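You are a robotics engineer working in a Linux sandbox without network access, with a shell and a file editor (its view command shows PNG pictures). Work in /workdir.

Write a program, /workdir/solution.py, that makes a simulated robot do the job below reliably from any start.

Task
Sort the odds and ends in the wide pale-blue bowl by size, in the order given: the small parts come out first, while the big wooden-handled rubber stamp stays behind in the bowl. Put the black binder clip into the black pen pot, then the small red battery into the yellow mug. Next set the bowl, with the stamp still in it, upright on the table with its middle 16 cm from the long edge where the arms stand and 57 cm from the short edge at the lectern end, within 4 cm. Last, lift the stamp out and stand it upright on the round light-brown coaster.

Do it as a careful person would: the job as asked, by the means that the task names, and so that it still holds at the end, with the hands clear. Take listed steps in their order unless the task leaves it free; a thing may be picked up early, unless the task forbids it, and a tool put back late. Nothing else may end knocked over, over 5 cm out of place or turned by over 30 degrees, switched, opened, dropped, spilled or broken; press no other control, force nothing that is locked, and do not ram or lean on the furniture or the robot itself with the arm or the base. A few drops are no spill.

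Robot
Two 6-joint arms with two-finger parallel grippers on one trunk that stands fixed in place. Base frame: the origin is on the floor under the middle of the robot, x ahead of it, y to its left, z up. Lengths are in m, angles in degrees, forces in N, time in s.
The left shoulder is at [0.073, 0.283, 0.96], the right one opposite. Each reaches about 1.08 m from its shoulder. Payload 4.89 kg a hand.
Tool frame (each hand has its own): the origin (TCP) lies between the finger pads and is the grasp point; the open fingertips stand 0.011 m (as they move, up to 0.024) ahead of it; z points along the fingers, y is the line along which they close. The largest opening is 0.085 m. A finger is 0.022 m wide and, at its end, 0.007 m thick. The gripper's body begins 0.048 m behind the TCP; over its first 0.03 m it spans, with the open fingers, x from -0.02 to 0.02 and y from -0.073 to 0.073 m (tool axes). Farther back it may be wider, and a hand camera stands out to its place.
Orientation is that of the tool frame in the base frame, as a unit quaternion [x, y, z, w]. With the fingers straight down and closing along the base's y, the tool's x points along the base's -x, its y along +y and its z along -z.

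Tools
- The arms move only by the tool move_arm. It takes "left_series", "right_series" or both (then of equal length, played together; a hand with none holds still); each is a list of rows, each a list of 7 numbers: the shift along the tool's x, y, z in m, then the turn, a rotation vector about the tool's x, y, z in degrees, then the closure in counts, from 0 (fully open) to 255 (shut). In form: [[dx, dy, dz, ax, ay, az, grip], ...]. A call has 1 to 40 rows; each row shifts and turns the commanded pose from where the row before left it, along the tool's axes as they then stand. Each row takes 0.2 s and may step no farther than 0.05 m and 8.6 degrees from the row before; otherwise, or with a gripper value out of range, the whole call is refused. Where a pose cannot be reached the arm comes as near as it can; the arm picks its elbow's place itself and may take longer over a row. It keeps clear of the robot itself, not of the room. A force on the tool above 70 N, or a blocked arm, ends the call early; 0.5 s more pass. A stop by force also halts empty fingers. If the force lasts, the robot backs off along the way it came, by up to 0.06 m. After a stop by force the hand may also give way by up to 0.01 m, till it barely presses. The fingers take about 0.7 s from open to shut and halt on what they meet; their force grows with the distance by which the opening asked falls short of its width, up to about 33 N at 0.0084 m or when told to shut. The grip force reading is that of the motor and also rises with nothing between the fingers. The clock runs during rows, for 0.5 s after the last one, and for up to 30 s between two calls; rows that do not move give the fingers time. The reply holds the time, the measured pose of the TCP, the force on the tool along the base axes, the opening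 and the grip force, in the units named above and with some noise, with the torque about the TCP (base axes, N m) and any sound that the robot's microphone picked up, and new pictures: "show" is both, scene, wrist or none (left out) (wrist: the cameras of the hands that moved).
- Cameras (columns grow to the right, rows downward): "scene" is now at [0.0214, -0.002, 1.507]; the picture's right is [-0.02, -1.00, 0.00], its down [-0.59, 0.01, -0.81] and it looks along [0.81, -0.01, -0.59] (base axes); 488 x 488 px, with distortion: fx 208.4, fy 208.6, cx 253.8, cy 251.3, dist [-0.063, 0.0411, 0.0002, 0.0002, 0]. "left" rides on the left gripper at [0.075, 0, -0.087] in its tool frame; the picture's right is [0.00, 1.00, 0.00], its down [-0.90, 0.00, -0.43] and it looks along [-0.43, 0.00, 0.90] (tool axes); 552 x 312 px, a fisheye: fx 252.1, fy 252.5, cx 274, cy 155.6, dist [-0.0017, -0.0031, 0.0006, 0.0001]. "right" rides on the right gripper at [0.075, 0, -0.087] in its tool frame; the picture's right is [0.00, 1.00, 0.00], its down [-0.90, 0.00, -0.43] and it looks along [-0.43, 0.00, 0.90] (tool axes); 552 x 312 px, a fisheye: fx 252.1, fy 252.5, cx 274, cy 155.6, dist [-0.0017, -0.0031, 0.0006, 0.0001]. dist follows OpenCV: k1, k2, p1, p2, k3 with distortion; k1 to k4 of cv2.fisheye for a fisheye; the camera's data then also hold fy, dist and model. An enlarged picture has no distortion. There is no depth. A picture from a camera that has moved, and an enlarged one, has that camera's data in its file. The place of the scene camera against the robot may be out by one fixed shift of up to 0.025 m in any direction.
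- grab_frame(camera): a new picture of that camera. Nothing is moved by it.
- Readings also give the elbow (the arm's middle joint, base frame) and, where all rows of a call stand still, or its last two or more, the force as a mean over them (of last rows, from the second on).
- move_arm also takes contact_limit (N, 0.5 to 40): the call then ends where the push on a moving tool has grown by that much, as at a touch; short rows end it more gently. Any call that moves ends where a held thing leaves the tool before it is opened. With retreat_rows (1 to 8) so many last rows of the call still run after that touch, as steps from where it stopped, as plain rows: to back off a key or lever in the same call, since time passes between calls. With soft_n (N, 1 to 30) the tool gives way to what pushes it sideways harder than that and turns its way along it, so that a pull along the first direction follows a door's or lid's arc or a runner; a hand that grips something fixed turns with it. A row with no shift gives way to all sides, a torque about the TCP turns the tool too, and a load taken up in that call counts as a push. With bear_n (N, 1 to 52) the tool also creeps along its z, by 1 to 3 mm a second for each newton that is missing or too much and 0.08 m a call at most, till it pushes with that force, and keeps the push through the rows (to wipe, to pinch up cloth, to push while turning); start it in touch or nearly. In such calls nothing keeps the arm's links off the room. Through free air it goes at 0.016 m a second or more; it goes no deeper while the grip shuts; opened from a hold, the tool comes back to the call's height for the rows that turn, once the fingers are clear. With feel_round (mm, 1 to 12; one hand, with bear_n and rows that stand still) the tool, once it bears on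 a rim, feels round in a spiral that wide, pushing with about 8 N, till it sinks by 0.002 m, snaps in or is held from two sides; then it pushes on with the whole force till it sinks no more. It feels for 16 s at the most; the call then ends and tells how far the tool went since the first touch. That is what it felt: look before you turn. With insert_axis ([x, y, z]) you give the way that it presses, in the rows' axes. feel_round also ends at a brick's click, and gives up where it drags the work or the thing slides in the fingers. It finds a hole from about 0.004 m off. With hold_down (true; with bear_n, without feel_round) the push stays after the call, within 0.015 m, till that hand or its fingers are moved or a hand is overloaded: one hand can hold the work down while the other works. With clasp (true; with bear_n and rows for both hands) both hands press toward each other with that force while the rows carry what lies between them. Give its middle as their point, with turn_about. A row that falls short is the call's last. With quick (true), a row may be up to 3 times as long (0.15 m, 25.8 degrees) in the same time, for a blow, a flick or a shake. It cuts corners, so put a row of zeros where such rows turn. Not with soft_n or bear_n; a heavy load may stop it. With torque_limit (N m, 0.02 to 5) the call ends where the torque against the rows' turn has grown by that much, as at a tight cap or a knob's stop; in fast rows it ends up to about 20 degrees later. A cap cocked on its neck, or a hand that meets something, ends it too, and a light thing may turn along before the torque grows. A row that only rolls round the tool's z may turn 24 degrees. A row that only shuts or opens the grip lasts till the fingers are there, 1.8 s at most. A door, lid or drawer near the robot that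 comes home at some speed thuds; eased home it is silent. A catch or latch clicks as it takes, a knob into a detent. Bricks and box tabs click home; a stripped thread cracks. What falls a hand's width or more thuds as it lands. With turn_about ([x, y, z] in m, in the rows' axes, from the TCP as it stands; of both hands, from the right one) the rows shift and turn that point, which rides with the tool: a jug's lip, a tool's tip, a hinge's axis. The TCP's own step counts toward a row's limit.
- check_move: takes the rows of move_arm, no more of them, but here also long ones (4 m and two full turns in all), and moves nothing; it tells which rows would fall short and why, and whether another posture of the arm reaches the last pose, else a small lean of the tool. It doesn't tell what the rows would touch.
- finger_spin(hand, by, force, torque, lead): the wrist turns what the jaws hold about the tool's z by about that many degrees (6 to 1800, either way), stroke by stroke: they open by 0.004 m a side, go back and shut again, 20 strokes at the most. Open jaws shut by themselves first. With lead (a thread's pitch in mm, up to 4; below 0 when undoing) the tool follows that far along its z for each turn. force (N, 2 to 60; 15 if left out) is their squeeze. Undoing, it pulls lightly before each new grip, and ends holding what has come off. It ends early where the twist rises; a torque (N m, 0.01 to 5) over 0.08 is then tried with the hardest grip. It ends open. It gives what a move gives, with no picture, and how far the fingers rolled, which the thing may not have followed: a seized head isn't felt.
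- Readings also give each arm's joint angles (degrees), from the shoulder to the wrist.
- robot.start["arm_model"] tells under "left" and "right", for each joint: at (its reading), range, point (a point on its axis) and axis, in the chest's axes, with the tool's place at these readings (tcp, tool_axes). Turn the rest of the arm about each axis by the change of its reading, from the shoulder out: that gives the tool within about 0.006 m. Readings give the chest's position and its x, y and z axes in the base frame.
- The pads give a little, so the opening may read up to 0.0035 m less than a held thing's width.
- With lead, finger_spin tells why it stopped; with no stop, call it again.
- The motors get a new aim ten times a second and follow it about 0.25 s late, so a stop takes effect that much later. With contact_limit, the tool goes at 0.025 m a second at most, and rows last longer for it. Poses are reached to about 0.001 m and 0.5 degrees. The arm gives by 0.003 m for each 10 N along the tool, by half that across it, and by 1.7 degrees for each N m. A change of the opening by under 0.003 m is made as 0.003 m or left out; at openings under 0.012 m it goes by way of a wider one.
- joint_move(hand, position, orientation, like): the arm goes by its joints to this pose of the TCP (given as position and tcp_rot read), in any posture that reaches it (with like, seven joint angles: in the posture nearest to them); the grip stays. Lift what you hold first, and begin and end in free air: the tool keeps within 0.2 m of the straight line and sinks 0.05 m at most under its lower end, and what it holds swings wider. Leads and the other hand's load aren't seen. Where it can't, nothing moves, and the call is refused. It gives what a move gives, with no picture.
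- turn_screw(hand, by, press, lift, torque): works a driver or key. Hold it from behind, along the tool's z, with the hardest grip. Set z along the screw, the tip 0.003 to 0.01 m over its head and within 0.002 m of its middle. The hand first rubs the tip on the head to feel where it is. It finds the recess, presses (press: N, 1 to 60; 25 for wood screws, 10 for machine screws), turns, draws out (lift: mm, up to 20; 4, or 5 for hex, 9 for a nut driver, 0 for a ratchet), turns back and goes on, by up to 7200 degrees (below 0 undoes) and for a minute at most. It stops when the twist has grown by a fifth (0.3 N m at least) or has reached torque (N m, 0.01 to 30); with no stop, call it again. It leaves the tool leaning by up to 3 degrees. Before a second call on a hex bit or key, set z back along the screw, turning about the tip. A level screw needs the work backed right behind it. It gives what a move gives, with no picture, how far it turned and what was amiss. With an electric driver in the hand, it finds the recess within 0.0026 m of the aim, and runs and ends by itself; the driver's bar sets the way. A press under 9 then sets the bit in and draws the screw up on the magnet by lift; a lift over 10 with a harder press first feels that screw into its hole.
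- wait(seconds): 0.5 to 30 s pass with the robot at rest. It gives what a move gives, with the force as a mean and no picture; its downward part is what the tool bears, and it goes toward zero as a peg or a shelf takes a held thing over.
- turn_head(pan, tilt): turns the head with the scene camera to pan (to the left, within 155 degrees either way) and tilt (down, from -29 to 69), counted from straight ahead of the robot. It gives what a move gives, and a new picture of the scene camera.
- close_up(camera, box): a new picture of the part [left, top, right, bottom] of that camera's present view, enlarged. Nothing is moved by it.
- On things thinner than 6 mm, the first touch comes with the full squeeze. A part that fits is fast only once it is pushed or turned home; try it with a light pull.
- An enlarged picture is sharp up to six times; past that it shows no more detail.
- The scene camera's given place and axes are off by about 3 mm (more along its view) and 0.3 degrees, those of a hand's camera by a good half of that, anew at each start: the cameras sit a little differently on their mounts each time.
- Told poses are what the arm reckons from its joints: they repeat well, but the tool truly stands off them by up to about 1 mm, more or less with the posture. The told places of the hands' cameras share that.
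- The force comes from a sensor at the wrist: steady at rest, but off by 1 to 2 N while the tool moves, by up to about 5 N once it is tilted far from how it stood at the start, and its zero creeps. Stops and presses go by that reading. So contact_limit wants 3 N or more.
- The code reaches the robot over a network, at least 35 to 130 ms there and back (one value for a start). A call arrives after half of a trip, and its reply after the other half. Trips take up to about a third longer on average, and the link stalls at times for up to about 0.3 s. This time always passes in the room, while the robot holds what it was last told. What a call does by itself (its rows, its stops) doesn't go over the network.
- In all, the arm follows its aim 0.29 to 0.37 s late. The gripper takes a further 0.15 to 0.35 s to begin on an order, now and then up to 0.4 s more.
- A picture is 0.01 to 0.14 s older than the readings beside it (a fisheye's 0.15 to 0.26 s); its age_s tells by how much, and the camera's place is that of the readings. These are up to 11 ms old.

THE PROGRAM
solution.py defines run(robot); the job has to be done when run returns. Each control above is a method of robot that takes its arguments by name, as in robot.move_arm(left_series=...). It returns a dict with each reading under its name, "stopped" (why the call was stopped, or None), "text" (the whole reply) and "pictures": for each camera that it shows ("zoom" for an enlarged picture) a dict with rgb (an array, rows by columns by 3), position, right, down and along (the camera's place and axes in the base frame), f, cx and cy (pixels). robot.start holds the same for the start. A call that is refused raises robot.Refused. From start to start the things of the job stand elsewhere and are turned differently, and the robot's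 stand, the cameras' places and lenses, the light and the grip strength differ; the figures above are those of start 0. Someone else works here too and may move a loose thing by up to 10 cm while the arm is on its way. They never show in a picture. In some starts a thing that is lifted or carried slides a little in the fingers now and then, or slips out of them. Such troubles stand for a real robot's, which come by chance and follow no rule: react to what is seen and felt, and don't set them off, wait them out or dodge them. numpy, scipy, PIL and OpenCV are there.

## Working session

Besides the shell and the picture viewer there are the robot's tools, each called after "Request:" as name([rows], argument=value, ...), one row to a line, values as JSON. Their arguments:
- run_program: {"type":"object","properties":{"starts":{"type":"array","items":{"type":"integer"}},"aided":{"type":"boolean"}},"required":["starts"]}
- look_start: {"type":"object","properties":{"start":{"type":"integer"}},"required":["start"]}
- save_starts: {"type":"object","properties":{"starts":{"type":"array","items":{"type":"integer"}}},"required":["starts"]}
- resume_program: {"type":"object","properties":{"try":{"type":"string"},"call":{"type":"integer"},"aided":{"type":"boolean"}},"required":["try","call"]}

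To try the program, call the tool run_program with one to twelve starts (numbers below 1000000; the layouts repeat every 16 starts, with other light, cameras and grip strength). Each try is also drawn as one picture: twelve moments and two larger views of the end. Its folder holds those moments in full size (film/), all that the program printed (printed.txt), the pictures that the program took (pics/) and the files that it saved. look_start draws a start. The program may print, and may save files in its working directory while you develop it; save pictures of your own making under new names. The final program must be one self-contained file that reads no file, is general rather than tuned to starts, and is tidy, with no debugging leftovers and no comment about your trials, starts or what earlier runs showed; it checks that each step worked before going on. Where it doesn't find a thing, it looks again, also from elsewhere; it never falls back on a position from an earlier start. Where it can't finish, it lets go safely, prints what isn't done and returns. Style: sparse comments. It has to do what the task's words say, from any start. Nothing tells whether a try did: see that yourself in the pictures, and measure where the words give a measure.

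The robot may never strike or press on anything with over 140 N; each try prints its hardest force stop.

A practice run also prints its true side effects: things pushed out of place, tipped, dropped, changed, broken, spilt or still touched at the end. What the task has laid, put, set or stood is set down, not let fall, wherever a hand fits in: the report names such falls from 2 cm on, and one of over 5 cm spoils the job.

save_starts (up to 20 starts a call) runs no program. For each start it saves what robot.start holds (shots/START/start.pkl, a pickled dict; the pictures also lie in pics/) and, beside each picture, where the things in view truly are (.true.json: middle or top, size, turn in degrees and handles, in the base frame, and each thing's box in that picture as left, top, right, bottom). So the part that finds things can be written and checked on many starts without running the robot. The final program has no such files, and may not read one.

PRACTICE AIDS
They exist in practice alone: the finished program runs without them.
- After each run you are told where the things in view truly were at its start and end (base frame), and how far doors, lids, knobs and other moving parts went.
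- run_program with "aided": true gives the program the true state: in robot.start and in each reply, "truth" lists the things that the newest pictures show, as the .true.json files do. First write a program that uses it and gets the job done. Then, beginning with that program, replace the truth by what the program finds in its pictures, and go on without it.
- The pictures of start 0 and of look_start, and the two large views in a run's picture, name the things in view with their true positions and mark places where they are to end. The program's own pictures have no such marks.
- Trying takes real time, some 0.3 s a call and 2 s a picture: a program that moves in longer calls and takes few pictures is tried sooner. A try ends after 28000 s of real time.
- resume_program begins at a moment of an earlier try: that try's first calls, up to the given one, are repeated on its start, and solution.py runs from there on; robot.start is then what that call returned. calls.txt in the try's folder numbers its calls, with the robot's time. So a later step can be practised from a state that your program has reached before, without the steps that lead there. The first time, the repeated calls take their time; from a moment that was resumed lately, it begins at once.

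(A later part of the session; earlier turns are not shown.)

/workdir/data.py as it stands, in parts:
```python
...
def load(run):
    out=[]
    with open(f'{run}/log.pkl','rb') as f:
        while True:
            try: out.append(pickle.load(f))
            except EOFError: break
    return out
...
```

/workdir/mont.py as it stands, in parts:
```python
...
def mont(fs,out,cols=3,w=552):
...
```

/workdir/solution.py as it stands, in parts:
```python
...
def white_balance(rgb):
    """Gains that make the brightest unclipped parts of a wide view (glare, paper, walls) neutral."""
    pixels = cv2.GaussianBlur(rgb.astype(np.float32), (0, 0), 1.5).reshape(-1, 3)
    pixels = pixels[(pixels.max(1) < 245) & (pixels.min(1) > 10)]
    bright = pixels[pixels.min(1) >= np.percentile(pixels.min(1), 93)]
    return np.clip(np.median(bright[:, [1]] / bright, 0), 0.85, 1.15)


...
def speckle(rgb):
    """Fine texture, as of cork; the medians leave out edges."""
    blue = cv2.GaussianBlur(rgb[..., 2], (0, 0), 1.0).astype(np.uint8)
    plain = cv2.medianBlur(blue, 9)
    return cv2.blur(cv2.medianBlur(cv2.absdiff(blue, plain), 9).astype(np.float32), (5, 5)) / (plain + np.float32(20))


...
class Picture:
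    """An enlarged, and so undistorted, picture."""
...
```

```bash
cd /workdir && cat src/c_vision.py src/c_match.py; ls runs/044_start201 runs/044_start201/pics | head -40; sed -n 25,45p runs/044_start201/out.txt
```

```text
# ---------------------------------------------------------------- pictures

def ramp(x, zero, one):
    return np.clip((x - zero) / (one - zero), 0, 1)


def white_balance(rgb):
    """Gains that make the brightest unclipped parts of a wide view (glare, paper, walls) neutral."""
    pixels = cv2.GaussianBlur(rgb.astype(np.float32), (0, 0), 1.5).reshape(-1, 3)
    pixels = pixels[(pixels.max(1) < 245) & (pixels.min(1) > 10)]
    bright = pixels[pixels.min(1) >= np.percentile(pixels.min(1), 93)]
    return np.clip(np.median(bright[:, [1]] / bright, 0), 0.85, 1.15)


def balanced(rgb, gains):
    rgb = rgb.astype(np.float32)
    unclipped = ramp(rgb.min(-1, keepdims=True), 250, 220) * ramp(rgb, 254, 235)
    return np.minimum(rgb * (1 + unclipped * (gains - 1)), 255).astype(np.float32)


def speckle(rgb):
    """Fine texture, as of cork; the medians leave out edges."""
    blue = cv2.GaussianBlur(rgb[..., 2], (0, 0), 1.0).astype(np.uint8)
    plain = cv2.medianBlur(blue, 9)
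    return cv2.blur(cv2.medianBlur(cv2.absdiff(blue, plain), 9).astype(np.float32), (5, 5)) / (plain + np.float32(20))


def colour_maps(rgb):
    r, g, b = np.moveaxis(cv2.GaussianBlur(rgb, (0, 0), 1.2) + 4, -1, 0)
    light, redness, warmth = (r + g + b) / 3, np.log(r / g), np.log(g / b)
    tan = ramp(g - b, 12, 26)
    bleached = ramp(np.minimum(r, g), 250, 257) * (0.45 + 0.55 * ramp(g - b, 2, 16))  # plain white may be anything
    cork = np.maximum(tan * ramp(warmth, 0.95, 0.65) * ramp(np.abs(redness - 0.2), 0.35, 0.2), bleached)
    grey = ramp(redness, 0.3, 0.13)
    return {"floor": tan, "top": 1 - tan, "cork": cork, "wood": cork * ramp(speckle(rgb), 0.026, 0.013),
            "red": ramp(redness - warmth, 0.22, 0.45) * ramp(r, 45, 75), "pink": ramp(redness - warmth, 0.06, 0.14),
            "yellow": ramp(warmth, 0.45, 0.8) * ramp(redness, 0.5, 0.3) * ramp(g, 35, 60),
            "blue": ramp(light, 60, 110) * ramp(r - b, 26, 2),
            "pale": ramp(light, 85, 135) * ramp(r - b, 50, 26),
            "dark": grey * ramp(light, 195, 125),
            "black": grey * ramp(light, 175, 110) * (0.6 + 0.4 * ramp(light, 105, 70))}


def edge_map(rgb):
    """Thin edges as vectors at twice their angle, so that clutter cancels when it is blurred."""
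    image = np.log(cv2.GaussianBlur(rgb, (0, 0), 1.2) + 25)
    dx, dy = cv2.Sobel(image, -1, 1, 0, scale=1 / 8), cv2.Sobel(image, -1, 0, 1, scale=1 / 8)
    cos, sin = (dx * dx - dy * dy).mean(-1), (2 * dx * dy).mean(-1)
    power = np.hypot(cos, sin) + 1e-12
    normal = np.arctan2(sin, cos) / 2
    nx, ny = np.cos(normal), np.sin(normal)
    v, u = np.indices(power.shape, np.float32)
    crest = np.all([power >= cv2.remap(power, u + k * nx, v + k * ny, cv2.INTER_LINEAR) for k in (-1, 1)], 0)
    weight = crest * np.tanh(np.maximum(np.sqrt(power) - 0.003, 0) / 0.025) / np.maximum(np.abs(nx), np.abs(ny))
    return np.dstack([cos, sin]) * (-weight / power)[..., None]


class Picture:
    """An enlarged, and so undistorted, picture."""

    def __init__(self, data, gains):
        self.position, self.f = np.array(data["position"], float), data["f"]
        self.lens = np.array([[self.f, 0, data["cx"]], [0, self.f, data["cy"]], [0, 0, 1]]) @ np.array(
            [data["right"], data["down"], data["along"]])
        self.hand = self.tool = None
        self.rgb = balanced(data["rgb"], gains)
        self.colours, self.edges, self.blurred = colour_maps(self.rgb), edge_map(self.rgb), {}
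        self.free = np.ones(self.rgb.shape[:2], np.float32)

    def project(self, points):
        h = ((points - self.position) @ self.lens.T).astype(np.float32)
        return h[..., :2] / np.maximum(h[..., 2:], 0.01)

    def shows(self, points):
        pixels = self.project(points)
        return ((pixels > 0) & (pixels < self.free.shape[::-1])).all(-1)

    def limited(self, free):
        other = copy.copy(self)
        other.free, other.blurred = self.free * free, {}
        return other

    def masked(self, points, keep=False):
        """A copy in which what lies within the outline of these points is left out, or is all that is kept."""
        inside = np.zeros_like(self.free)
        cv2.fillConvexPoly(inside, cv2.convexHull(np.clip(self.project(points), -9999, 9999).astype(np.int32)), 1)
        return self.limited(inside if keep else 1 - inside)

    def inside(self, rim):
        """A copy of what lies within a vessel's rim, where no wood is and even a washed-out red is telling."""
        other = self.masked(rim, keep=True)
        other.colours = {**self.colours, "red": self.colours["pink"]}
        return other

    def behind(self, balls, margin=0.0):
        """A copy in which what these balls hide is left out."""
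        free = np.ones_like(self.free)
        for ball in balls:
            u, v, depth = self.lens @ (ball[:3] - self.position)
            if depth > 0.02:
                radius = self.f * (ball[3] + margin) * norm(ball[:3] - self.position) / depth ** 2
                cv2.circle(free, (int(u / depth), int(v / depth)), int(radius), 0, -1)
        return self.limited(free)

    def sample(self, kind, sigma, u, v):
        """Values of the blurred edges or of a colour at these pixels, and how free the view is there."""
        sigma = 2 ** (round(2 * np.log2(np.clip(sigma, 1, 32))) / 2)
        if (kind, sigma) not in self.blurred:
            if kind == "edges":
                field = cv2.GaussianBlur(self.edges * self.free[..., None], (0, 0), sigma) * np.float32(sigma * 2.5)
                field /= np.maximum(norm(field), 1)[..., None]
            else:
                field = cv2.GaussianBlur(self.colours[kind], (0, 0), sigma) * self.free
            self.blurred[kind, sigma] = np.dstack([field, self.free])
        return np.moveaxis(cv2.remap(self.blurred[kind, sigma], u, v, cv2.INTER_LINEAR), -1, 0)


# ---------------------------------------------------------------- what the things look like

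Lines = namedtuple("Lines", "at along left right kind")
Patch = namedtuple("Patch", "colour at normal")
# For full marks, the needed share of a thing's outline has to be in view, and plenty of its colour has to show.
Looks = namedtuple("Looks", "lines patches needed plenty", defaults=[0.5, 1.0])
SMOOTH, RIDGE, GROOVE, WIRE = range(4)


def strokes(starts, ends, left, right, kinds, step):
    counts = np.round(norm(ends - starts) / step + 0.3).astype(int)
    i = np.repeat(np.arange(len(counts)), counts)
    k = (np.arange(len(i)) - (np.cumsum(counts) - counts)[i] + 0.5) / counts[i]
    return Lines(starts[i] + k[:, None] * (ends - starts)[i], unit(ends - starts)[i], left[i], right[i], kinds[i])


def loft(section, profile, colours, step, axes=np.eye(3)):
    """A solid of scaled copies of the section, at the (scale, height) steps of the profile; all in mm."""
    section = np.array(section, float)
    rings = np.array([np.column_stack([section * scale, np.full(len(section), z)]) for scale, z in profile]) @ axes * MM
    ahead = np.roll(rings, -1, 1)
    normal = unit(np.cross(unit(ahead[1:] - rings[:-1]), unit(rings[1:] - ahead[:-1])))
    middle = (rings[1:] + rings[:-1] + ahead[1:] + ahead[:-1]) / 4
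    joins = [(rings[1:-1], ahead[1:-1], normal[:-1], normal[1:], middle[1:] - middle[:-1]),
             (rings[:-1], rings[1:], np.roll(normal, 1, 1), normal, middle - np.roll(middle, 1, 1))]
    starts, ends, left, right, across = (np.vstack([a.reshape(-1, 3) for a in both]) for both in zip(*joins))
    bend = angle(left, right)
    kinds = np.where(bend < 35, SMOOTH, np.where(dot(left, across) < 0, RIDGE, GROOVE))
    keep = (bend > 1) & ((kinds != SMOOTH) | (dot(left, across) < 0))
    patches = []
    for band, colour in enumerate(colours):
        if colour:
            low, high = (rings[band] + ahead[band]) / 2, (rings[band + 1] + ahead[band + 1]) / 2
            spots = strokes(low, high, normal[band], normal[band], np.zeros(len(low)), 2 * step * MM)
            patches.append(Patch(colour, spots.at, spots.left))
    return Looks(strokes(starts[keep], ends[keep], left[keep], right[keep], kinds[keep], step * MM), patches)


def wire(points, step):
    p = np.array(points) * MM
    return Looks(strokes(p[:-1], p[1:], 0 * p, 0 * p, np.full(len(p), WIRE), step * MM), [])


def joined(*parts):
    patches = [patch for part in parts for patch in part.patches]
    merged = [Patch(colour, *(np.vstack(a) for a in zip(*(p[1:] for p in patches if p.colour == colour))))
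              for colour in sorted({p.colour for p in patches})]
    return Looks(Lines(*(np.concatenate(a) for a in zip(*(part.lines for part in parts)))), merged)


def circle(n):
    return ring(1, 0, n)[:, :2]


LOOP = np.array([(11.4, 9.5, 0), (5.3, 14.5, 0), (6.3, 35.5, 0), (3, 39.3, 0)])  # one half of the clip's
EDGES = np.array([(0, -0.7, 0), (0, 0, 0), (0.5, 0, 0)])  # of the table, from its near corner at the lectern end


def table_corner():
    edges = wire(EDGES / MM, 8).lines
    inward, up = np.cross(edges.along, Z), np.tile(Z, (len(edges.at), 1))
    return Looks(edges, [Patch("top", edges.at + 0.012 * inward, up), Patch("floor", edges.at - 0.025 * inward, up)])


LOOKS = {
    "table": table_corner(),
    "bowl": joined(loft(circle(48), [(0, 0), (69, 0), (86, 63.5), (76.5, 33.75), (67, 4), (0, 4)],
                        [None, "blue", "blue"], 11)),
    "pot": joined(loft(circle(32), [(38.4, 94), (38.4, 90), (40.7, 90), (40.7, 98), (38.4, 98), (38.4, 94)],
                       [None, None, "dark"], 8),
                  loft(circle(32), [(0, 0), (41, 0), (41, 10.5), (38.7, 10.5), (38.7, 4), (0, 4)],
                       [None, "dark", None, None, "dark"], 8)),
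    "mug": joined(loft(circle(32), [(0, 0), (39, 0), (39.2, 95), (35.3, 95), (35.2, 75), (34.5, 6), (0, 6)],
                       [None, "yellow", None, "pale"], 8)),
    "coaster": joined(loft(circle(32), [(0, 0), (50, 0), (50, 6), (0, 6)], [None, None, "cork"], 10)),
    "glass": joined(loft(circle(32), [(0, 0), (29, 0), (31.5, 120), (0, 120)], [], 6)),
    "tall glass": joined(loft(circle(32), [(0, 0), (29, 0), (31.5, 150), (0, 150)], [], 6)),
    "jug": joined(loft(circle(32), [(0, 0), (52, 0), (59, 48), (45, 165), (50, 204), (0, 204)], [], 8)),
    "stamp": joined(loft([(30.6, -14.6), (30.6, 14.6), (-30.6, 14.6), (-30.6, -14.6)],
                         [(0, 0), (0.93, 0), (1, 3.3), (1, 16.7), (0, 16.7)], ["red", "red", "wood", "wood"], 3),
                    loft(circle(16), [(8.9, 17), (7, 34), (15.5, 57), (14.7, 69), (5.5, 77), (0, 77)],
                         ["wood"] * 5, 4)),
    "battery": joined(loft(circle(16), [(0, -24.5), (6.9, -24.5), (6.9, 13), (6.9, 23.3), (0, 23.3)],
                           [None, "red"], 2, np.array([Z, X, Y]))),
    "clip": joined(loft([(-10.5, -8.1), (4.8, -6.5), (10, -0.7), (10, 0.7), (4.8, 6.5), (-10.5, 8.1)],
                        [(0, -15.8), (1, -15.8), (1, 15.8), (0, 15.8)], ["black"] * 3, 2, np.array([Y, Z, X])),
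                   wire([*LOOP, *LOOP[::-1] * [-1, 1, 1]], 2))._replace(needed=0.8, plenty=0.7),
}
# ---------------------------------------------------------------- matching

Fit = namedtuple("Fit", "pose outline colour")
SLIDES, RESTS, FLOATS, FREE = np.array([[1, 1, 0, 0, 0, 0], [1, 1, 0, 0, 0, 1], [1, 1, 1, 0, 0, 0], [1] * 6])


def match(looks, pictures, poses, blur, stride=1):
    """How well outline and colours, each from 0 to 1, agree with the pictures at each of these poses."""
    lines = Lines(*(a[::stride] for a in looks.lines))
    sums = np.zeros((1 + len(looks.patches), 3, len(poses.p)))
    for picture in pictures:
        eye = ((picture.position - poses.p)[:, None] @ poses.R)[:, 0]
        lens = (picture.lens @ poses.R).astype(np.float32)
        origin = ((poses.p - picture.position) @ picture.lens.T).astype(np.float32)
        sigma = blur * picture.f / np.median(norm(eye))

        def facing(at, normal):
            return eye @ normal.T > dot(at, normal)

        def imaged(vectors):
            return (lens.reshape(-1, 3) @ vectors.T.astype(np.float32)).reshape(len(lens), 3, -1).swapaxes(0, 1)

        def pixels(at):
            u, v, depth = imaged(at) + origin.T[..., None]
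            depth = np.maximum(depth, 0.01)
            return u / depth, v / depth

        left, right = facing(lines.at, lines.left), facing(lines.at, lines.right)
        shown = np.choose(lines.kind, [left != right, left | right, left & right, True])
        some = shown.any(0)
        u, v = pixels(lines.at[some])
        du, dv, dz = imaged(lines.along[some])
        du, dv = du - u * dz, dv - v * dz
        length = np.hypot(du, dv) + 1e-3
        cos, sin, free = picture.sample("edges", sigma, u, v)
        weight = shown[:, some] * length / picture.f
        agree = (cos * (du * du - dv * dv) + sin * 2 * du * dv) / length ** 2
        sums[0] += (weight * agree * free).sum(1), (weight * free).sum(1), weight.sum(1)
        for total, patch in zip(sums[1:], looks.patches):
            at, normal = patch.at[::stride], patch.normal[::stride]
            weight = np.maximum(eye @ normal.T - dot(at, normal), 0) / norm(eye)[:, None]
            value, free = picture.sample(patch.colour, sigma / 2, *pixels(at))
            total += (weight * value).sum(1), (weight * free).sum(1), weight.sum(1)
    outline = sums[0, 0] / np.maximum(sums[0, 1], looks.needed * sums[0, 2] + 1e-6)
    value, free, whole = sums[1:].sum(0)
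    return Fit(poses, outline, np.minimum(value / np.maximum(free, 0.5 * whole + 1e-6), looks.plenty))


def merit(fit):
    return fit.outline + fit.colour


def refine(looks, pictures, poses, step, freedom, finest=0.0004, possible=None):
    """Climbs from each of the poses, in steps that shrink with the blur; returns the best fit."""
    random, at = np.random.default_rng(0), looks.lines.at
    pivot = (at.min(0) + at.max(0)) / 2
    size, tries = norm(at - pivot).mean(), 10 * freedom.sum()
    while True:
        for reach in (0.7, 0.5, 0.35, 0.25)[:2 + freedom.sum() // 3]:
            n = len(poses.p)
            moves = random.normal(size=(n, tries, 6)) * freedom * step * reach * random.uniform(0.2, 1.3, (n, tries, 1))
            moves[:, 0] = 0
            turns = Rotation.from_rotvec(moves[..., 3:].reshape(-1, 3) / size).as_matrix()
            R = turns.reshape(n, tries, 3, 3) @ poses.R[:, None]
            p = (poses.p + poses.R @ pivot)[:, None] + moves[..., :3] - R @ pivot
            tried = Pose(p.reshape(-1, 3), R.reshape(-1, 3, 3))
            fits = match(looks, pictures, tried, 0.7 * step)
            score = merit(fits) + (possible(tried) if possible else 0)
            best = score.reshape(n, tries).argmax(1) + np.arange(n) * tries
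            poses = pick_out(tried, best)
        best = best[np.argsort(-score[best])]
        if step <= finest:
            return Fit(pick_out(tried, best[0]), fits.outline[best[0]], fits.colour[best[0]])
        poses, step = pick_out(tried, best[:max(2, 2 * n // 3)]), max(step / 2, finest)


def search(looks, pictures, poses, step, freedom, keep=8, **options):
    """Refines the likeliest of many poses that lie about a step apart."""
    stride = 1 + 2 * (len(looks.lines.at) // 200)
    score = np.concatenate([merit(match(looks, pictures, pick_out(poses, slice(i, i + 2000)), 0.7 * step, stride))
                            for i in range(0, len(poses.p), 2000)])
    likely = pick_out(poses, np.argsort(-score)[:60 * keep])
    chosen, left = [], np.ones(len(likely.p), bool)
    while left.any() and len(chosen) < keep:
        i = left.argmax()
        chosen.append(i)
        left &= (norm(likely.p - likely.p[i]) > 2.5 * step) | (np.abs(likely.R - likely.R[i]).max((1, 2)) > 0.45)
    return refine(looks, pictures, pick_out(likely, chosen), step, freedom, **options)


def spread(places, turns):
    return Pose(np.repeat(places, len(turns), 0), np.tile(turns, (len(places), 1, 1)))


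def disc(middle, radius, step):
    x, y = grid(*[np.arange(-radius, radius + step / 2, step)] * 2)
    return middle + np.column_stack([x, y, 0 * x])[np.hypot(x, y) <= radius]


def single(pose):
    return Pose(pose.p[None], pose.R[None])


def resting(name):
    """The ways in which a small thing lies still on a level floor."""
    tips = {"clip": [(X, -7), (X, 90)], "battery": [(X, 0)], "stamp": [(X, 0), (X, 90), (Y, 105)]}[name]
    standing = [turn(X, 90), turn(X, -90)] if name == "battery" else []
    return np.array([turn(Z, yaw) @ turn(*tip) for tip in tips for yaw in range(0, 360, 15)] + standing)


def any_way(name):
    axis, spins = {"clip": (Y, range(0, 180, 30)), "battery": (Y, [0]), "stamp": (Z, range(0, 180, 30))}[name]
    rise, yaw, spin = grid(range(-20, 81, 20) if name != "battery" else range(-80, 81, 20), range(0, 360, 20), spins)
    return swing(axis + 1e-3, leaning(rise + 90, yaw)) @ turn(axis, spin)


def lying(name, places, turns, lift=0.0):
    """Poses with the thing's middle over the places and its lowest point on them."""
    balls = thing_balls(name)
    middle = turns @ balls[:, :3].mean(0) * [1, 1, 0]
    offsets = (lift - lowest(Pose(0 * middle, turns), balls))[:, None] * Z - middle
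    poses = spread(places, turns)
    return shifted(poses, np.tile(offsets, (len(places), 1)))


def middle_of(name, pose):
    return apply(pose, thing_balls(name)[:, :3]).mean(0)


LEAST = {"table": (0.35, 0.65), "bowl": (0.28, 0.55), "pot": (0.38, 0.5), "mug": (0.25, 0.55), "coaster": (0.3, 0.7),
         "jug": (0.45, 0), "tall glass": (0.45, 0), "glass": (0.45, 0),
         "clip": (0.36, 0.42), "battery": (0.3, 0.45), "stamp": (0.2, 0.6)}


def credible(name, fit, share=1.0):
    return fit is not None and fit.outline >= share * LEAST[name][0] and fit.colour >= share * LEAST[name][1]


def fit_round(name, picture, middle, radius, allowed):
    places = disc(on_table(middle), radius, 0.008)
    places = places[picture.shows(places + ROUND[name].height / 2 * Z) & allowed(places)]
    return search(LOOKS[name], [picture], spread(places, UPRIGHT[None]), 0.008, SLIDES, 12) if len(places) else None


def handle_turn(picture, at):
    """The mug's turn, by the narrow yellow strip of its handle as seen from above."""
    yaws = np.arange(0, 360, 3.0)
    spots = picture.project(at + 0.078 * Z + heading(yaws)[:, None] * np.array([[0.05], [0.056], [0.062]]))
    yellow = picture.sample("yellow", 4, spots[..., 0], spots[..., 1])[0].mean(1)
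    strip = sum(np.roll(yellow, k) for k in range(-3, 4))
    return turn(Z, yaws[np.argmax(strip - np.maximum(np.roll(strip, 7), np.roll(strip, -7)))])


def fit_table(pictures, middle):
    poses = spread(disc(middle, 0.3, 0.015), turn(Z, np.arange(-12, 12.1, 2.0)))
    return search(LOOKS["table"], pictures, poses, 0.015, RESTS, finest=0.001)


def floor_spots(things, middle, radius, step):
    spots = disc(middle, radius, step)
    return np.column_stack([spots[:, :2], floor_under(things, spots)])


def spots_like(name, picture, things, middle, radius, allowed):
    """Up to three places in the open that are worth a closer look."""
    for vessel in things.keys() & VESSELS:
        picture = picture.masked(apply(things[vessel], LOOKS[vessel].lines.at))
    places = floor_spots(things, middle, radius, 0.007)
    places = places[picture.shows(places) & allowed(places)]
    for _ in range(3):
        if len(places):
            fit = search(LOOKS[name], [picture], lying(name, places, resting(name)), 0.005, RESTS, 24)
            spot = on_table(middle_of(name, fit.pose))
            places = places[apart(places, spot) > 0.05]
            if credible(name, fit, 0.75):
                yield spot


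def fit_small(name, pictures, things, middle, radius):
    """The thing lying level on whatever is there, unless a leaning pose fits clearly better."""
    balls, solid = thing_balls(name), without(things, name, "clip", "battery")
    corners = balls[np.unique(np.argmax(balls[:, :3] @ np.array(grid(*[(-1, 1)] * 3)), 0))]

    def possible(poses, farthest=1.0):
        room = clearance(poses, corners, solid)
        return (room > -0.004) & (room < farthest) & (lowest(poses, corners) > TABLE_Z - 0.004)

    def best_of(places, turns, step, freedom, farthest=1.0):
        poses = lying(name, places, turns)
        keep = possible(poses, farthest)
        poses = pick_out(poses, keep) if keep.any() else poses
        return search(LOOKS[name], pictures, poses, step, freedom, 12, possible=possible)

    level = best_of(floor_spots(things, middle, radius, 0.005), resting(name), 0.004, RESTS)
    near = floor_spots(things, middle_of(name, level.pose), 0.024, 0.008)
    fits = [best_of(np.vstack([near, near + 0.01 * Z]), any_way(name), 0.006, FREE)]
    if not credible(name, level, 1.3):
        fits.append(best_of(floor_spots(things, middle, radius, 0.008), any_way(name), 0.006, FREE, 0.004))
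    better = [fit for fit in fits if merit(fit) > merit(level) + 0.1 and fit.outline > level.outline]
    return max(better, key=merit, default=level)
runs/044_start201:
calls.txt
film
film.png
log.pkl
out.txt
pics
printed.txt
solution.py

runs/044_start201/pics:
000_left.json
000_left.png
000_right.json
000_right.png
000_scene.json
000_scene.png
005_zoom.json
005_zoom.png
009_zoom.json
009_zoom.png
012_scene.json
012_scene.png
013_zoom.json
013_zoom.png
014_zoom.json
014_zoom.png
015_zoom.json
015_zoom.png
018_zoom.json
018_zoom.png
020_zoom.json
020_zoom.png
023_zoom.json
023_zoom.png
027_zoom.json
027_zoom.png
039_zoom.json
039_zoom.png
041_zoom.json
       12 glass NO  0.28 0.00 [1.168, -0.445, 0.75]  err [457.8, -875.2]
 21.4 #12 look_ahead clip
 21.4 #12 find_round left pot
       14 pot ok  0.71 1.00 [0.95, 0.395, 0.75]  err [-2.5, -0.1]
 28.2 #14 look_into_bowl left
 28.2 #14 find_round left bowl
       16 bowl ok  0.56 1.00 [0.848, 0.0, 0.75]  err [-2.2, 0.0]
       18 bowl ok  0.55 1.00 [0.848, 0.0, 0.748]  err [-2.2, 0.0]
       18 bowl ok  0.60 1.00 [0.851, 0.002, 0.749]  err [1.3, 1.9]
    calibrated left [1.8, 0.1, -1.8]
       18 bowl ok  0.60 1.00 [0.849, 0.001, 0.75]  err [-0.7, 1.1]
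       18 stamp NO  0.36 0.51 [0.88, -0.004, 0.754] tilt 0 err [-1.1, 0.7, 0.5]
       18 clip NO  0.45 0.70 [0.849, 0.025, 0.761] tilt 7 err [-1.0, 1.1, -2.4]
       18 clip ok  0.45 0.70 [0.849, 0.025, 0.761] tilt 7 err [-1.0, 1.1, -2.4]
       18 battery ok  0.54 0.99 [0.84, -0.014, 0.761] tilt 0 err [-1.0, 1.9, 0.2]
    -> choose clip pot left score 6.7/-0.1 at [0.849, 0.029, 0.78] z [0.0, 0.0, -1.0] w 0.032 cpu 1.7
 38.4 #18 take clip
 52.3 #20 unmoved left
       21 clip ok  0.62 0.70 [0.849, 0.024, 0.761] tilt 7 err [-1.2, 0.9, -2.4]
    shut 0.032
   ~ truth clip [0.849, 0.038, 0.762] -> [0.849, 0.038, 0.861] 0.0 0 call 24
```

```bash
cd /workdir && cat data.py t53.py t45.py mont.py; cat src/dev_log.py src/dev_fault.py
```

```text
import pickle,glob,cv2,numpy as np
def load(run):
    out=[]
    with open(f'{run}/log.pkl','rb') as f:
        while True:
            try: out.append(pickle.load(f))
            except EOFError: break
    return out
def pic(rec,c=None):
    p=dict(rec['pics'][c] if c else list(rec['pics'].values())[0]); p['rgb']=cv2.imdecode(p.pop('png'),1); return p
RUNS=sorted(glob.glob('/workdir/runs/00[678]_start*'),key=lambda r:int(r.split('start')[1]))
def tagged(L,tag): return [r for r in L[1:] if r['pics'] and r['tag']==tag and r['call'] in('close_up','grab_frame','turn_head')]
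import glob,sys,numpy as np,data
from multiprocessing import Pool
from solution import *
def picture(r,G):
    cam=r['kw']['camera']; P=Picture(data.pic(r),G[cam]); pose=Pose(np.array(r['_pose'][0]),Rotation.from_quat(r['_pose'][1]).as_matrix())
    P=P.behind(placed(pose,hand_balls(r['_pose'][2])),0.002)
    if r['error'].get(cam) is not None: P.position+=pose.R@r['error'][cam]
    return P
def cases(run):
    L=data.load(run); G={c:white_balance(data.pic(L[0],c)['rgb']) for c in L[0]['pics']}; st=L[0]['reply']; prev=None; out=[]
    for i,r in enumerate(L[:-1]):
        if 'left_position' in r['reply']: st=r['reply']
        if r['call']!='close_up' or r['kw']['camera']=='scene': continue
        c=r['kw']['camera']; r['_pose']=st[c+'_position'],st[c+'_tcp_rot'],st[c+'_finger_gap']; r['error']=L[i+1]['error']; tag=r['tag'].split()
        if tag[:1]==['look_into_bowl'] and prev['tag'].startswith('find_round'): out.append(('bowl',prev,r,L[i+1]))
        if tag[:1]==['look_at'] and tag[-1]=='stamp' and prev['tag']==r['tag'] and not prev.get('_second'): r['_second']=True; out.append(('open',prev,r,L[i+1]))
        prev=r
    return [(run,G,*c) for c in out]
def job(a):
    run,G,kind,r0,r1,nx=a; ps=[picture(r,G) for r in (r0,r1)]; things={k:Pose(*v) for k,v in nx['things'].items() if k in ROUND}; t=r1['truth']['stamp']
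    if kind=='bowl': mid,rad=things['bowl'].p,0.066
    else:
        d=data.pic(r0); P=ps[0]; ray=np.linalg.solve(P.lens,[P.free.shape[1]/2,P.free.shape[0]/2,1]); mid=P.position+ray*(0.77-P.position[2])/ray[2]; mid,rad=on_table(mid),0.055
    f=fit_small('stamp',ps,things,mid,rad); e=apply(f.pose,np.array([[0,0,.0385]]))[0]-t['centre']
    return f"{run[5:]} {r1['n']} {r1['kw']['camera']} {kind} {'ok' if credible('stamp',f) else 'NO'} {f.outline:.2f} {f.colour:.2f} tilt {angle(f.pose.R[:,2],Z):.0f} err {(e*1e3).round()} {'TRUE' if norm(e)<.008 else ''}"
if __name__=='__main__':
    C=[c for r in sys.argv[1:] for c in cases(r)]
    with Pool(2) as pool:
        for l in pool.imap(job,C): print(l,flush=True)
import glob,pickle,sys,numpy as np,data
from multiprocessing import Pool
from solution import *
def true_round(r,name):
    t=r['truth'][name]; return Pose(on_table(np.array(t['centre'])-(name=='mug')*.0185*heading(t['yaw'])),UPRIGHT)
def job(run):
    L=data.load(run); out=[]; G={c:white_balance(data.pic(L[0],c)['rgb']) for c in L[0]['pics']}; once={}
    out.append((run[5:],0,'gains',*[G[c].round(3).tolist() for c in ('left','right','scene')]))
    for i,r in enumerate(L):
        if r['call']!='close_up': continue
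        cam,tag=r['kw']['camera'],r['tag'].split(); items=[]
        if not tag: continue
        if cam=='scene': items=[('S-'+n,n,true_round(r,n),SLIDES) for n in ROUND if n in r['truth'] and 'glass' not in n]
        elif tag[0]=='find_round' and tag[-1] in r['truth']: items=[(tag[-1],tag[-1],true_round(r,tag[-1]),FLOATS)]
        elif tag[0]=='find_table':
            t=r['truth']['table']['top']; items=[('table','table',Pose(on_table(np.array(t)+[-.361,1.027,0]),UPRIGHT),RESTS)]
        elif tag[0] in('look_into_bowl','look_at') and i+1<len(L):
            for n in SOLID:
                b=L[i+1]['things'].get(n)
                if b and n in r['truth'] and (tag[0]=='look_into_bowl' or tag[-1]==n) and norm(middle_of(n,Pose(*b))-r['truth'][n]['centre'])<(0.03 if n=='stamp' else 0.016) and norm(np.array(data.pic(r)['position'])-b[0])<0.32 and (tag[0]=='look_at' or apart(b[0],true_round(r,'bowl').p)<.07): items.append((n,n,Pose(*b),FLOATS))
        key=(cam,*tag); once[key]=once.get(key,0)+1
        if not items or once[key]>3: continue
        d=data.pic(r); ps=[Picture(d,np.ones(3)),Picture(d,G[cam])]
        for label,n,pose,fr in items:
            if n!='table' and not ps[0].shows(apply(pose,LOOKS[n].lines.at)).mean()>0.8: continue
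            f=refine(LOOKS[n],[ps[1]],single(pose),0.008 if n in ROUND else 0.003,fr,0.001)
            a,b=[match(LOOKS[n],[p],single(f.pose),0.0007) for p in ps]
            out.append((run[5:],r['n'],label,round(float(a.outline[0]),2),round(float(b.outline[0]),2),round(float(a.colour[0]),2),round(float(b.colour[0]),2)))
    return out
if __name__=='__main__':
    runs={r.split('start')[1]:r for r in sorted(glob.glob('runs/0[234][0-9]_start*')) if glob.glob(r+'/log.pkl') and '030_' not in r}
    with Pool(2) as pool: R=[x for o in pool.map(job,list(runs.values())) for x in o]
    pickle.dump(R,open('/tmp/cs.pkl','wb'))
    S=np.array([r[5] for r in R if r[2]=='gains']); print('scene gains',S.mean(0),S.std(0),S.min(0),S.max(0))
    for label in sorted({r[2] for r in R}-{'gains'}):
        A=np.array([r[3:] for r in R if r[2]==label]); q=lambda k:np.percentile(A[:,k],[0,2,10,50]).round(2)
        print(label,len(A),'least',LEAST[label.replace('S-','')],'outline',q(1),'colour before',q(2),'after',q(3))
import sys,cv2,numpy as np
def mont(fs,out,cols=3,w=552):
    ims=[cv2.imread(f) if isinstance(f,str) else f for f in fs]
    ims=[cv2.resize(i,(w,int(i.shape[0]*w/i.shape[1])),interpolation=cv2.INTER_AREA if i.shape[1]>w else cv2.INTER_CUBIC) for i in ims]
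    for i,f in zip(ims,fs):
        if isinstance(f,str): cv2.putText(i,f.split('/')[-1][:-4],(3,12),0,.4,(0,255,0),1)
    rows=[]
    for k in range(0,len(ims),cols):
        r=ims[k:k+cols];h=max(i.shape[0] for i in r)
        r=[np.pad(i,((0,h-i.shape[0]),(0,0),(0,0))) for i in r]+[np.zeros((h,w,3),np.uint8)]*(cols-len(r))
        rows.append(np.hstack(r))
    cv2.imwrite(out,np.vstack(rows))
if __name__=='__main__': mont(sys.argv[3:],'/workdir/v/m.png',int(sys.argv[1]),int(sys.argv[2]))
import pickle as _pickle, time as _time, builtins as _b
_out = []
def _log(*a):
    if not _out: _out.append(open('out.txt', 'w'))
    _b.print(*a, file=_out[0], flush=True)
def _r(v, k=1e3, n=1): return np.round(np.asarray(v, float) * k, n).tolist()
class _Spy:
    def __init__(self, robot):
        self._r = robot; self.Refused = robot.Refused; self.start = robot.start; self._n = 0; self.tag = ''; self.t = 0
        self._f = open('log.pkl', 'wb'); self.truth = {}; self.job = None; self._keep('start', {}, robot.start)
    def _keep(self, name, kw, r):
        short = {'binder clip':'clip','pen pot':'pot','rechargeable cell':'battery','rinsing bowl':'bowl','rubber stamp':'stamp','water glass':'glass','meeting table':'table'}
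        self.t = r.get('t', self.t)
        for t in r.get('truth') or []:
            n = short.get(t['name'], t['name'])
            if 'centre' in t and n in self.truth and np.linalg.norm(np.subtract(self.truth[n]['centre'], t['centre'])) > .003:
                _log('   ~ truth', n, self.truth[n]['centre'], '->', t['centre'], t.get('yaw'), t.get('tilt'), 'call', self._n)
            self.truth[n] = t
        if r.get('stopped'): _log('   ~ stopped', self._n, r['stopped'][:110])
        for l in r.get('text', '').split('\n'):
            if 'sound' in l or 'heard' in l or 'out of reach' in l: _log('   ~', self._n, l[:160])
        _pickle.dump(dict(n=self._n, call=name, kw=kw, tag=self.tag, reply={k: v for k, v in r.items() if k != 'pictures'},
                          pics={c: {k: v for k, v in p.items() if k != 'rgb'} | {'png': cv2.imencode('.png', p['rgb'])[1]} for c, p in (r.get('pictures') or {}).items()},
                          truth=dict(self.truth), things={k: tuple(v) for k, v in self.job.things.items()} if self.job else {},
                          error=dict(self.job.scout.eyes.error) if self.job else {}), self._f); self._f.flush()
    def __getattr__(self, name):
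        def call(**kw):
            r = getattr(self._r, name)(**kw); self._n += 1; self._keep(name, kw, r); return r
        return call
_spy = []
def _err(name, pose):
    t = _spy[0].truth.get(name)
    if not t: return ''
    if name == 'table': return 'rel top %s yaw %.1f' % (_r((pose.p - t['top'])[:2]), np.degrees(np.arctan2(pose.R[1, 0], pose.R[0, 0])))
    c = np.array(t['centre']); p = apply(pose, np.array([{'clip': [0, .0145, 0], 'stamp': [0, 0, .0385]}.get(name, [0, 0, 0.])]))[0]
    if name == 'mug': c = c - .0185 * heading(t['yaw'])
    return 'err %s' % _r((p - c)[:3 if name in SOLID else 2])
_credible = credible
def credible(name, fit, share=1.0):
    ok = _credible(name, fit, share)
    line = (name, 'none') if fit is None else (name, 'ok ' if ok else 'NO ', '%.2f %.2f' % fit[1:], _r(fit.pose.p, 1, 3), 'tilt %.0f' % angle(fit.pose.R[:, 2], Z) if name in SOLID else '', _err(name, fit.pose))
    if line != getattr(credible, 'last', None): _log('      ', _spy[0]._n, *line)
    credible.last = line
    return ok
def _wrap(cls, name, show=lambda r: ''):
    f = getattr(cls, name)
    def g(self, *a, **k):
        text = name + ' ' + ' '.join(x for x in a if isinstance(x, str)); old = _spy[0].tag; _spy[0].tag = text
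        _log('%5.1f #%d' % (_spy[0].t, _spy[0]._n), text); t0 = _time.process_time()
        try: r = f(self, *a, **k)
        except Exception as e:
            _log('   !!', text, type(e).__name__, e if isinstance(e, Stuck) else ''); raise
        finally: _spy[0].tag = old
        s = show(r) if show(r) else ''
        if s: _log('    ->', text, s, 'cpu %.1f' % (_time.process_time() - t0))
        return r
    setattr(cls, name, g)
for _n in ('find_table', 'find_round', 'look_into_bowl', 'look_into', 'look_at', 'survey'): _wrap(Scout, _n)
for _n in ('take', 'push', 'move_aside', 'deliver', 'back_off', 'look_ahead', 'fell'): _wrap(Job, _n)
for _n in ('unmoved', 'insert', 'set_down'): _wrap(Job, _n, lambda r: '' if r else 'FALSE')
_choose = Job.choose
def _choose2(self, name, aim, things):
    t0 = _time.process_time(); s, g = _choose(self, name, aim, things)
    if things is self.things: _log('    -> choose', name, aim.target, 'NONE' if g is None else '%s score %.1f/%.1f at %s z %s w %.3f' % (g.hand, g.score, s, _r(g.pose.p, 1, 3), _r(g.pose.R[:, 2], 1, 2), g.width), 'cpu %.1f' % (_time.process_time() - t0))
    return s, g
Job.choose = _choose2
_free = Job.way_to_free
def _free2(self, name, grasp):
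    t0 = _time.process_time(); d = _free(self, name, grasp)
    if d: _log('    -> choose drag', d.name, d.press.hand, 'score %.1f/%.1f' % (d.press.score, d.score), 'z', _r(d.press.pose.R[:, 2], 1, 2), 'by', _r(compose(d.motion, self.things[d.name]).p - self.things[d.name].p), 'twist %.0f' % np.degrees(np.arctan2(d.motion.R[1, 0], d.motion.R[0, 0])), 'lift', d.lift, 'cpu %.1f' % (_time.process_time() - t0))
    return d
Job.way_to_free = _free2
_cal = Eyes.calibrate
def _calibrate(self, hand, *a):
    _cal(self, hand, *a); _log('    calibrated', hand, None if self.error[hand] is None else _r(self.error[hand]))
Eyes.calibrate = _calibrate
_shut = Arms.shut
def _shut2(self, hand, width):
    _shut(self, hand, width); _log('    shut', self.gap(hand))
Arms.shut = _shut2
_init = Job.__init__
def _init2(self, robot):
    _init(self, robot); robot.job = self
Job.__init__ = _init2
_run = run
def run(robot):
    _spy[:] = [_Spy(robot)]; _out.clear(); t0 = _time.process_time()
    try: _run(_spy[0])
    finally: _log('end t', _spy[0].t, 'calls', _spy[0]._n, 'cpu %.0f' % (_time.process_time() - t0))

_lal = Scout.look_at_load
def _lal2(self, hand):
    a = self.arms.load[hand].held; _lal(self, hand); _log('    -> sag', _r(norm(a.p - self.arms.load[hand].held.p)))
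Scout.look_at_load = _lal2
_DROPS = ['clip', 'battery', 'bowl', 'stamp']; _SHIFTS = []; _SALT = 11
_fault = {}
_send = Arms.send
def _send2(self, hand, rows, **options):
    load = self.load[hand]; rng = _fault['rng']
    if load and load.name in _fault['drops'] and _spy[0].tag.startswith('deliver') and not options and len(rows) > 6:
        k = int(rng.integers(3, len(rows) - 2)); _fault['drops'].remove(load.name)
        wide = int(SHUT * (1 - (load.gap + (0.03 if load.name == 'bowl' else 0.012)) / WIDE_OPEN))
        _log('   FAULT drop', load.name, k, len(rows))
        self.state = self.robot.move_arm(**{hand + '_series': rows[:k - 2] + [r[:6] + [wide] for r in rows[k - 2:k + 1]] + [[0] * 6 + [wide]] * 2})
        self.load[hand] = None
        raise Lost(load.name, compose(self.pose(hand), load.held))
    return _send(self, hand, rows, **options)
Arms.send = _send2
_plan = Job.plan
def _plan2(self, name, target):
    for n in (name, target):
        if n in _fault['shifts'] and (n == target or _fault['rng'].uniform() < 2):
            _fault['shifts'].remove(n); rng = _fault['rng']
            by = heading(rng.uniform(0, 360)) * (rng.uniform(.03, .1) if n in ROUND else rng.uniform(.005, .03))
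            n = n if n in ROUND or rng.uniform() < .5 or not self.scout.is_in(n, 'bowl') else 'bowl'; by = by * (3 if n == 'bowl' and name != 'bowl' else 1)
            _log('   FAULT shift', n, _r(by)); self.scout.put(n, shifted(self.things[n], by)); break
    return _plan(self, name, target)
Job.plan = _plan2
_run2 = run
def run(robot):
    seed = int(abs(robot.start['pictures']['scene']['position'][0]) * 1e5 + robot.start['pictures']['scene']['f'] * 10) + _SALT
    _fault.update(rng=np.random.default_rng(seed), drops=list(_DROPS), shifts=list(_SHIFTS))
    _run2(robot)
```

```bash
cd /workdir && cat > t56.py <<'E'
import sys,numpy as np,data,cv2
from solution import *
import mont
L=data.load(sys.argv[1]); G={c:white_balance(data.pic(L[0],c)['rgb']) for c in L[0]['pics']}; print(G)
ims=[]
for n in map(int,sys.argv[2:]):
    r=L[n]; P=Picture(data.pic(r),G[r['kw']['camera']])
    g=lambda m:cv2.cvtColor((np.clip(m,0,1)*255).astype(np.uint8),cv2.COLOR_GRAY2BGR)
    ims+=[P.rgb[...,::-1].astype(np.uint8).copy(),g(P.colours['cork']),g(P.colours['wood']),g(speckle(P.rgb)*30)]
mont.mont(ims,'v/m.png',4,450)
E
PYTHONPATH=.:$PYTHONPATH python t56.py runs/044_start201 16 18 107 119
```

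```text
{'scene': array([1.0309256, 1.       , 0.9760099], dtype=float32), 'right': array([1.0045621, 1.       , 0.9901217], dtype=float32), 'left': array([1.0690558, 1.       , 1.0137813], dtype=float32)}
```

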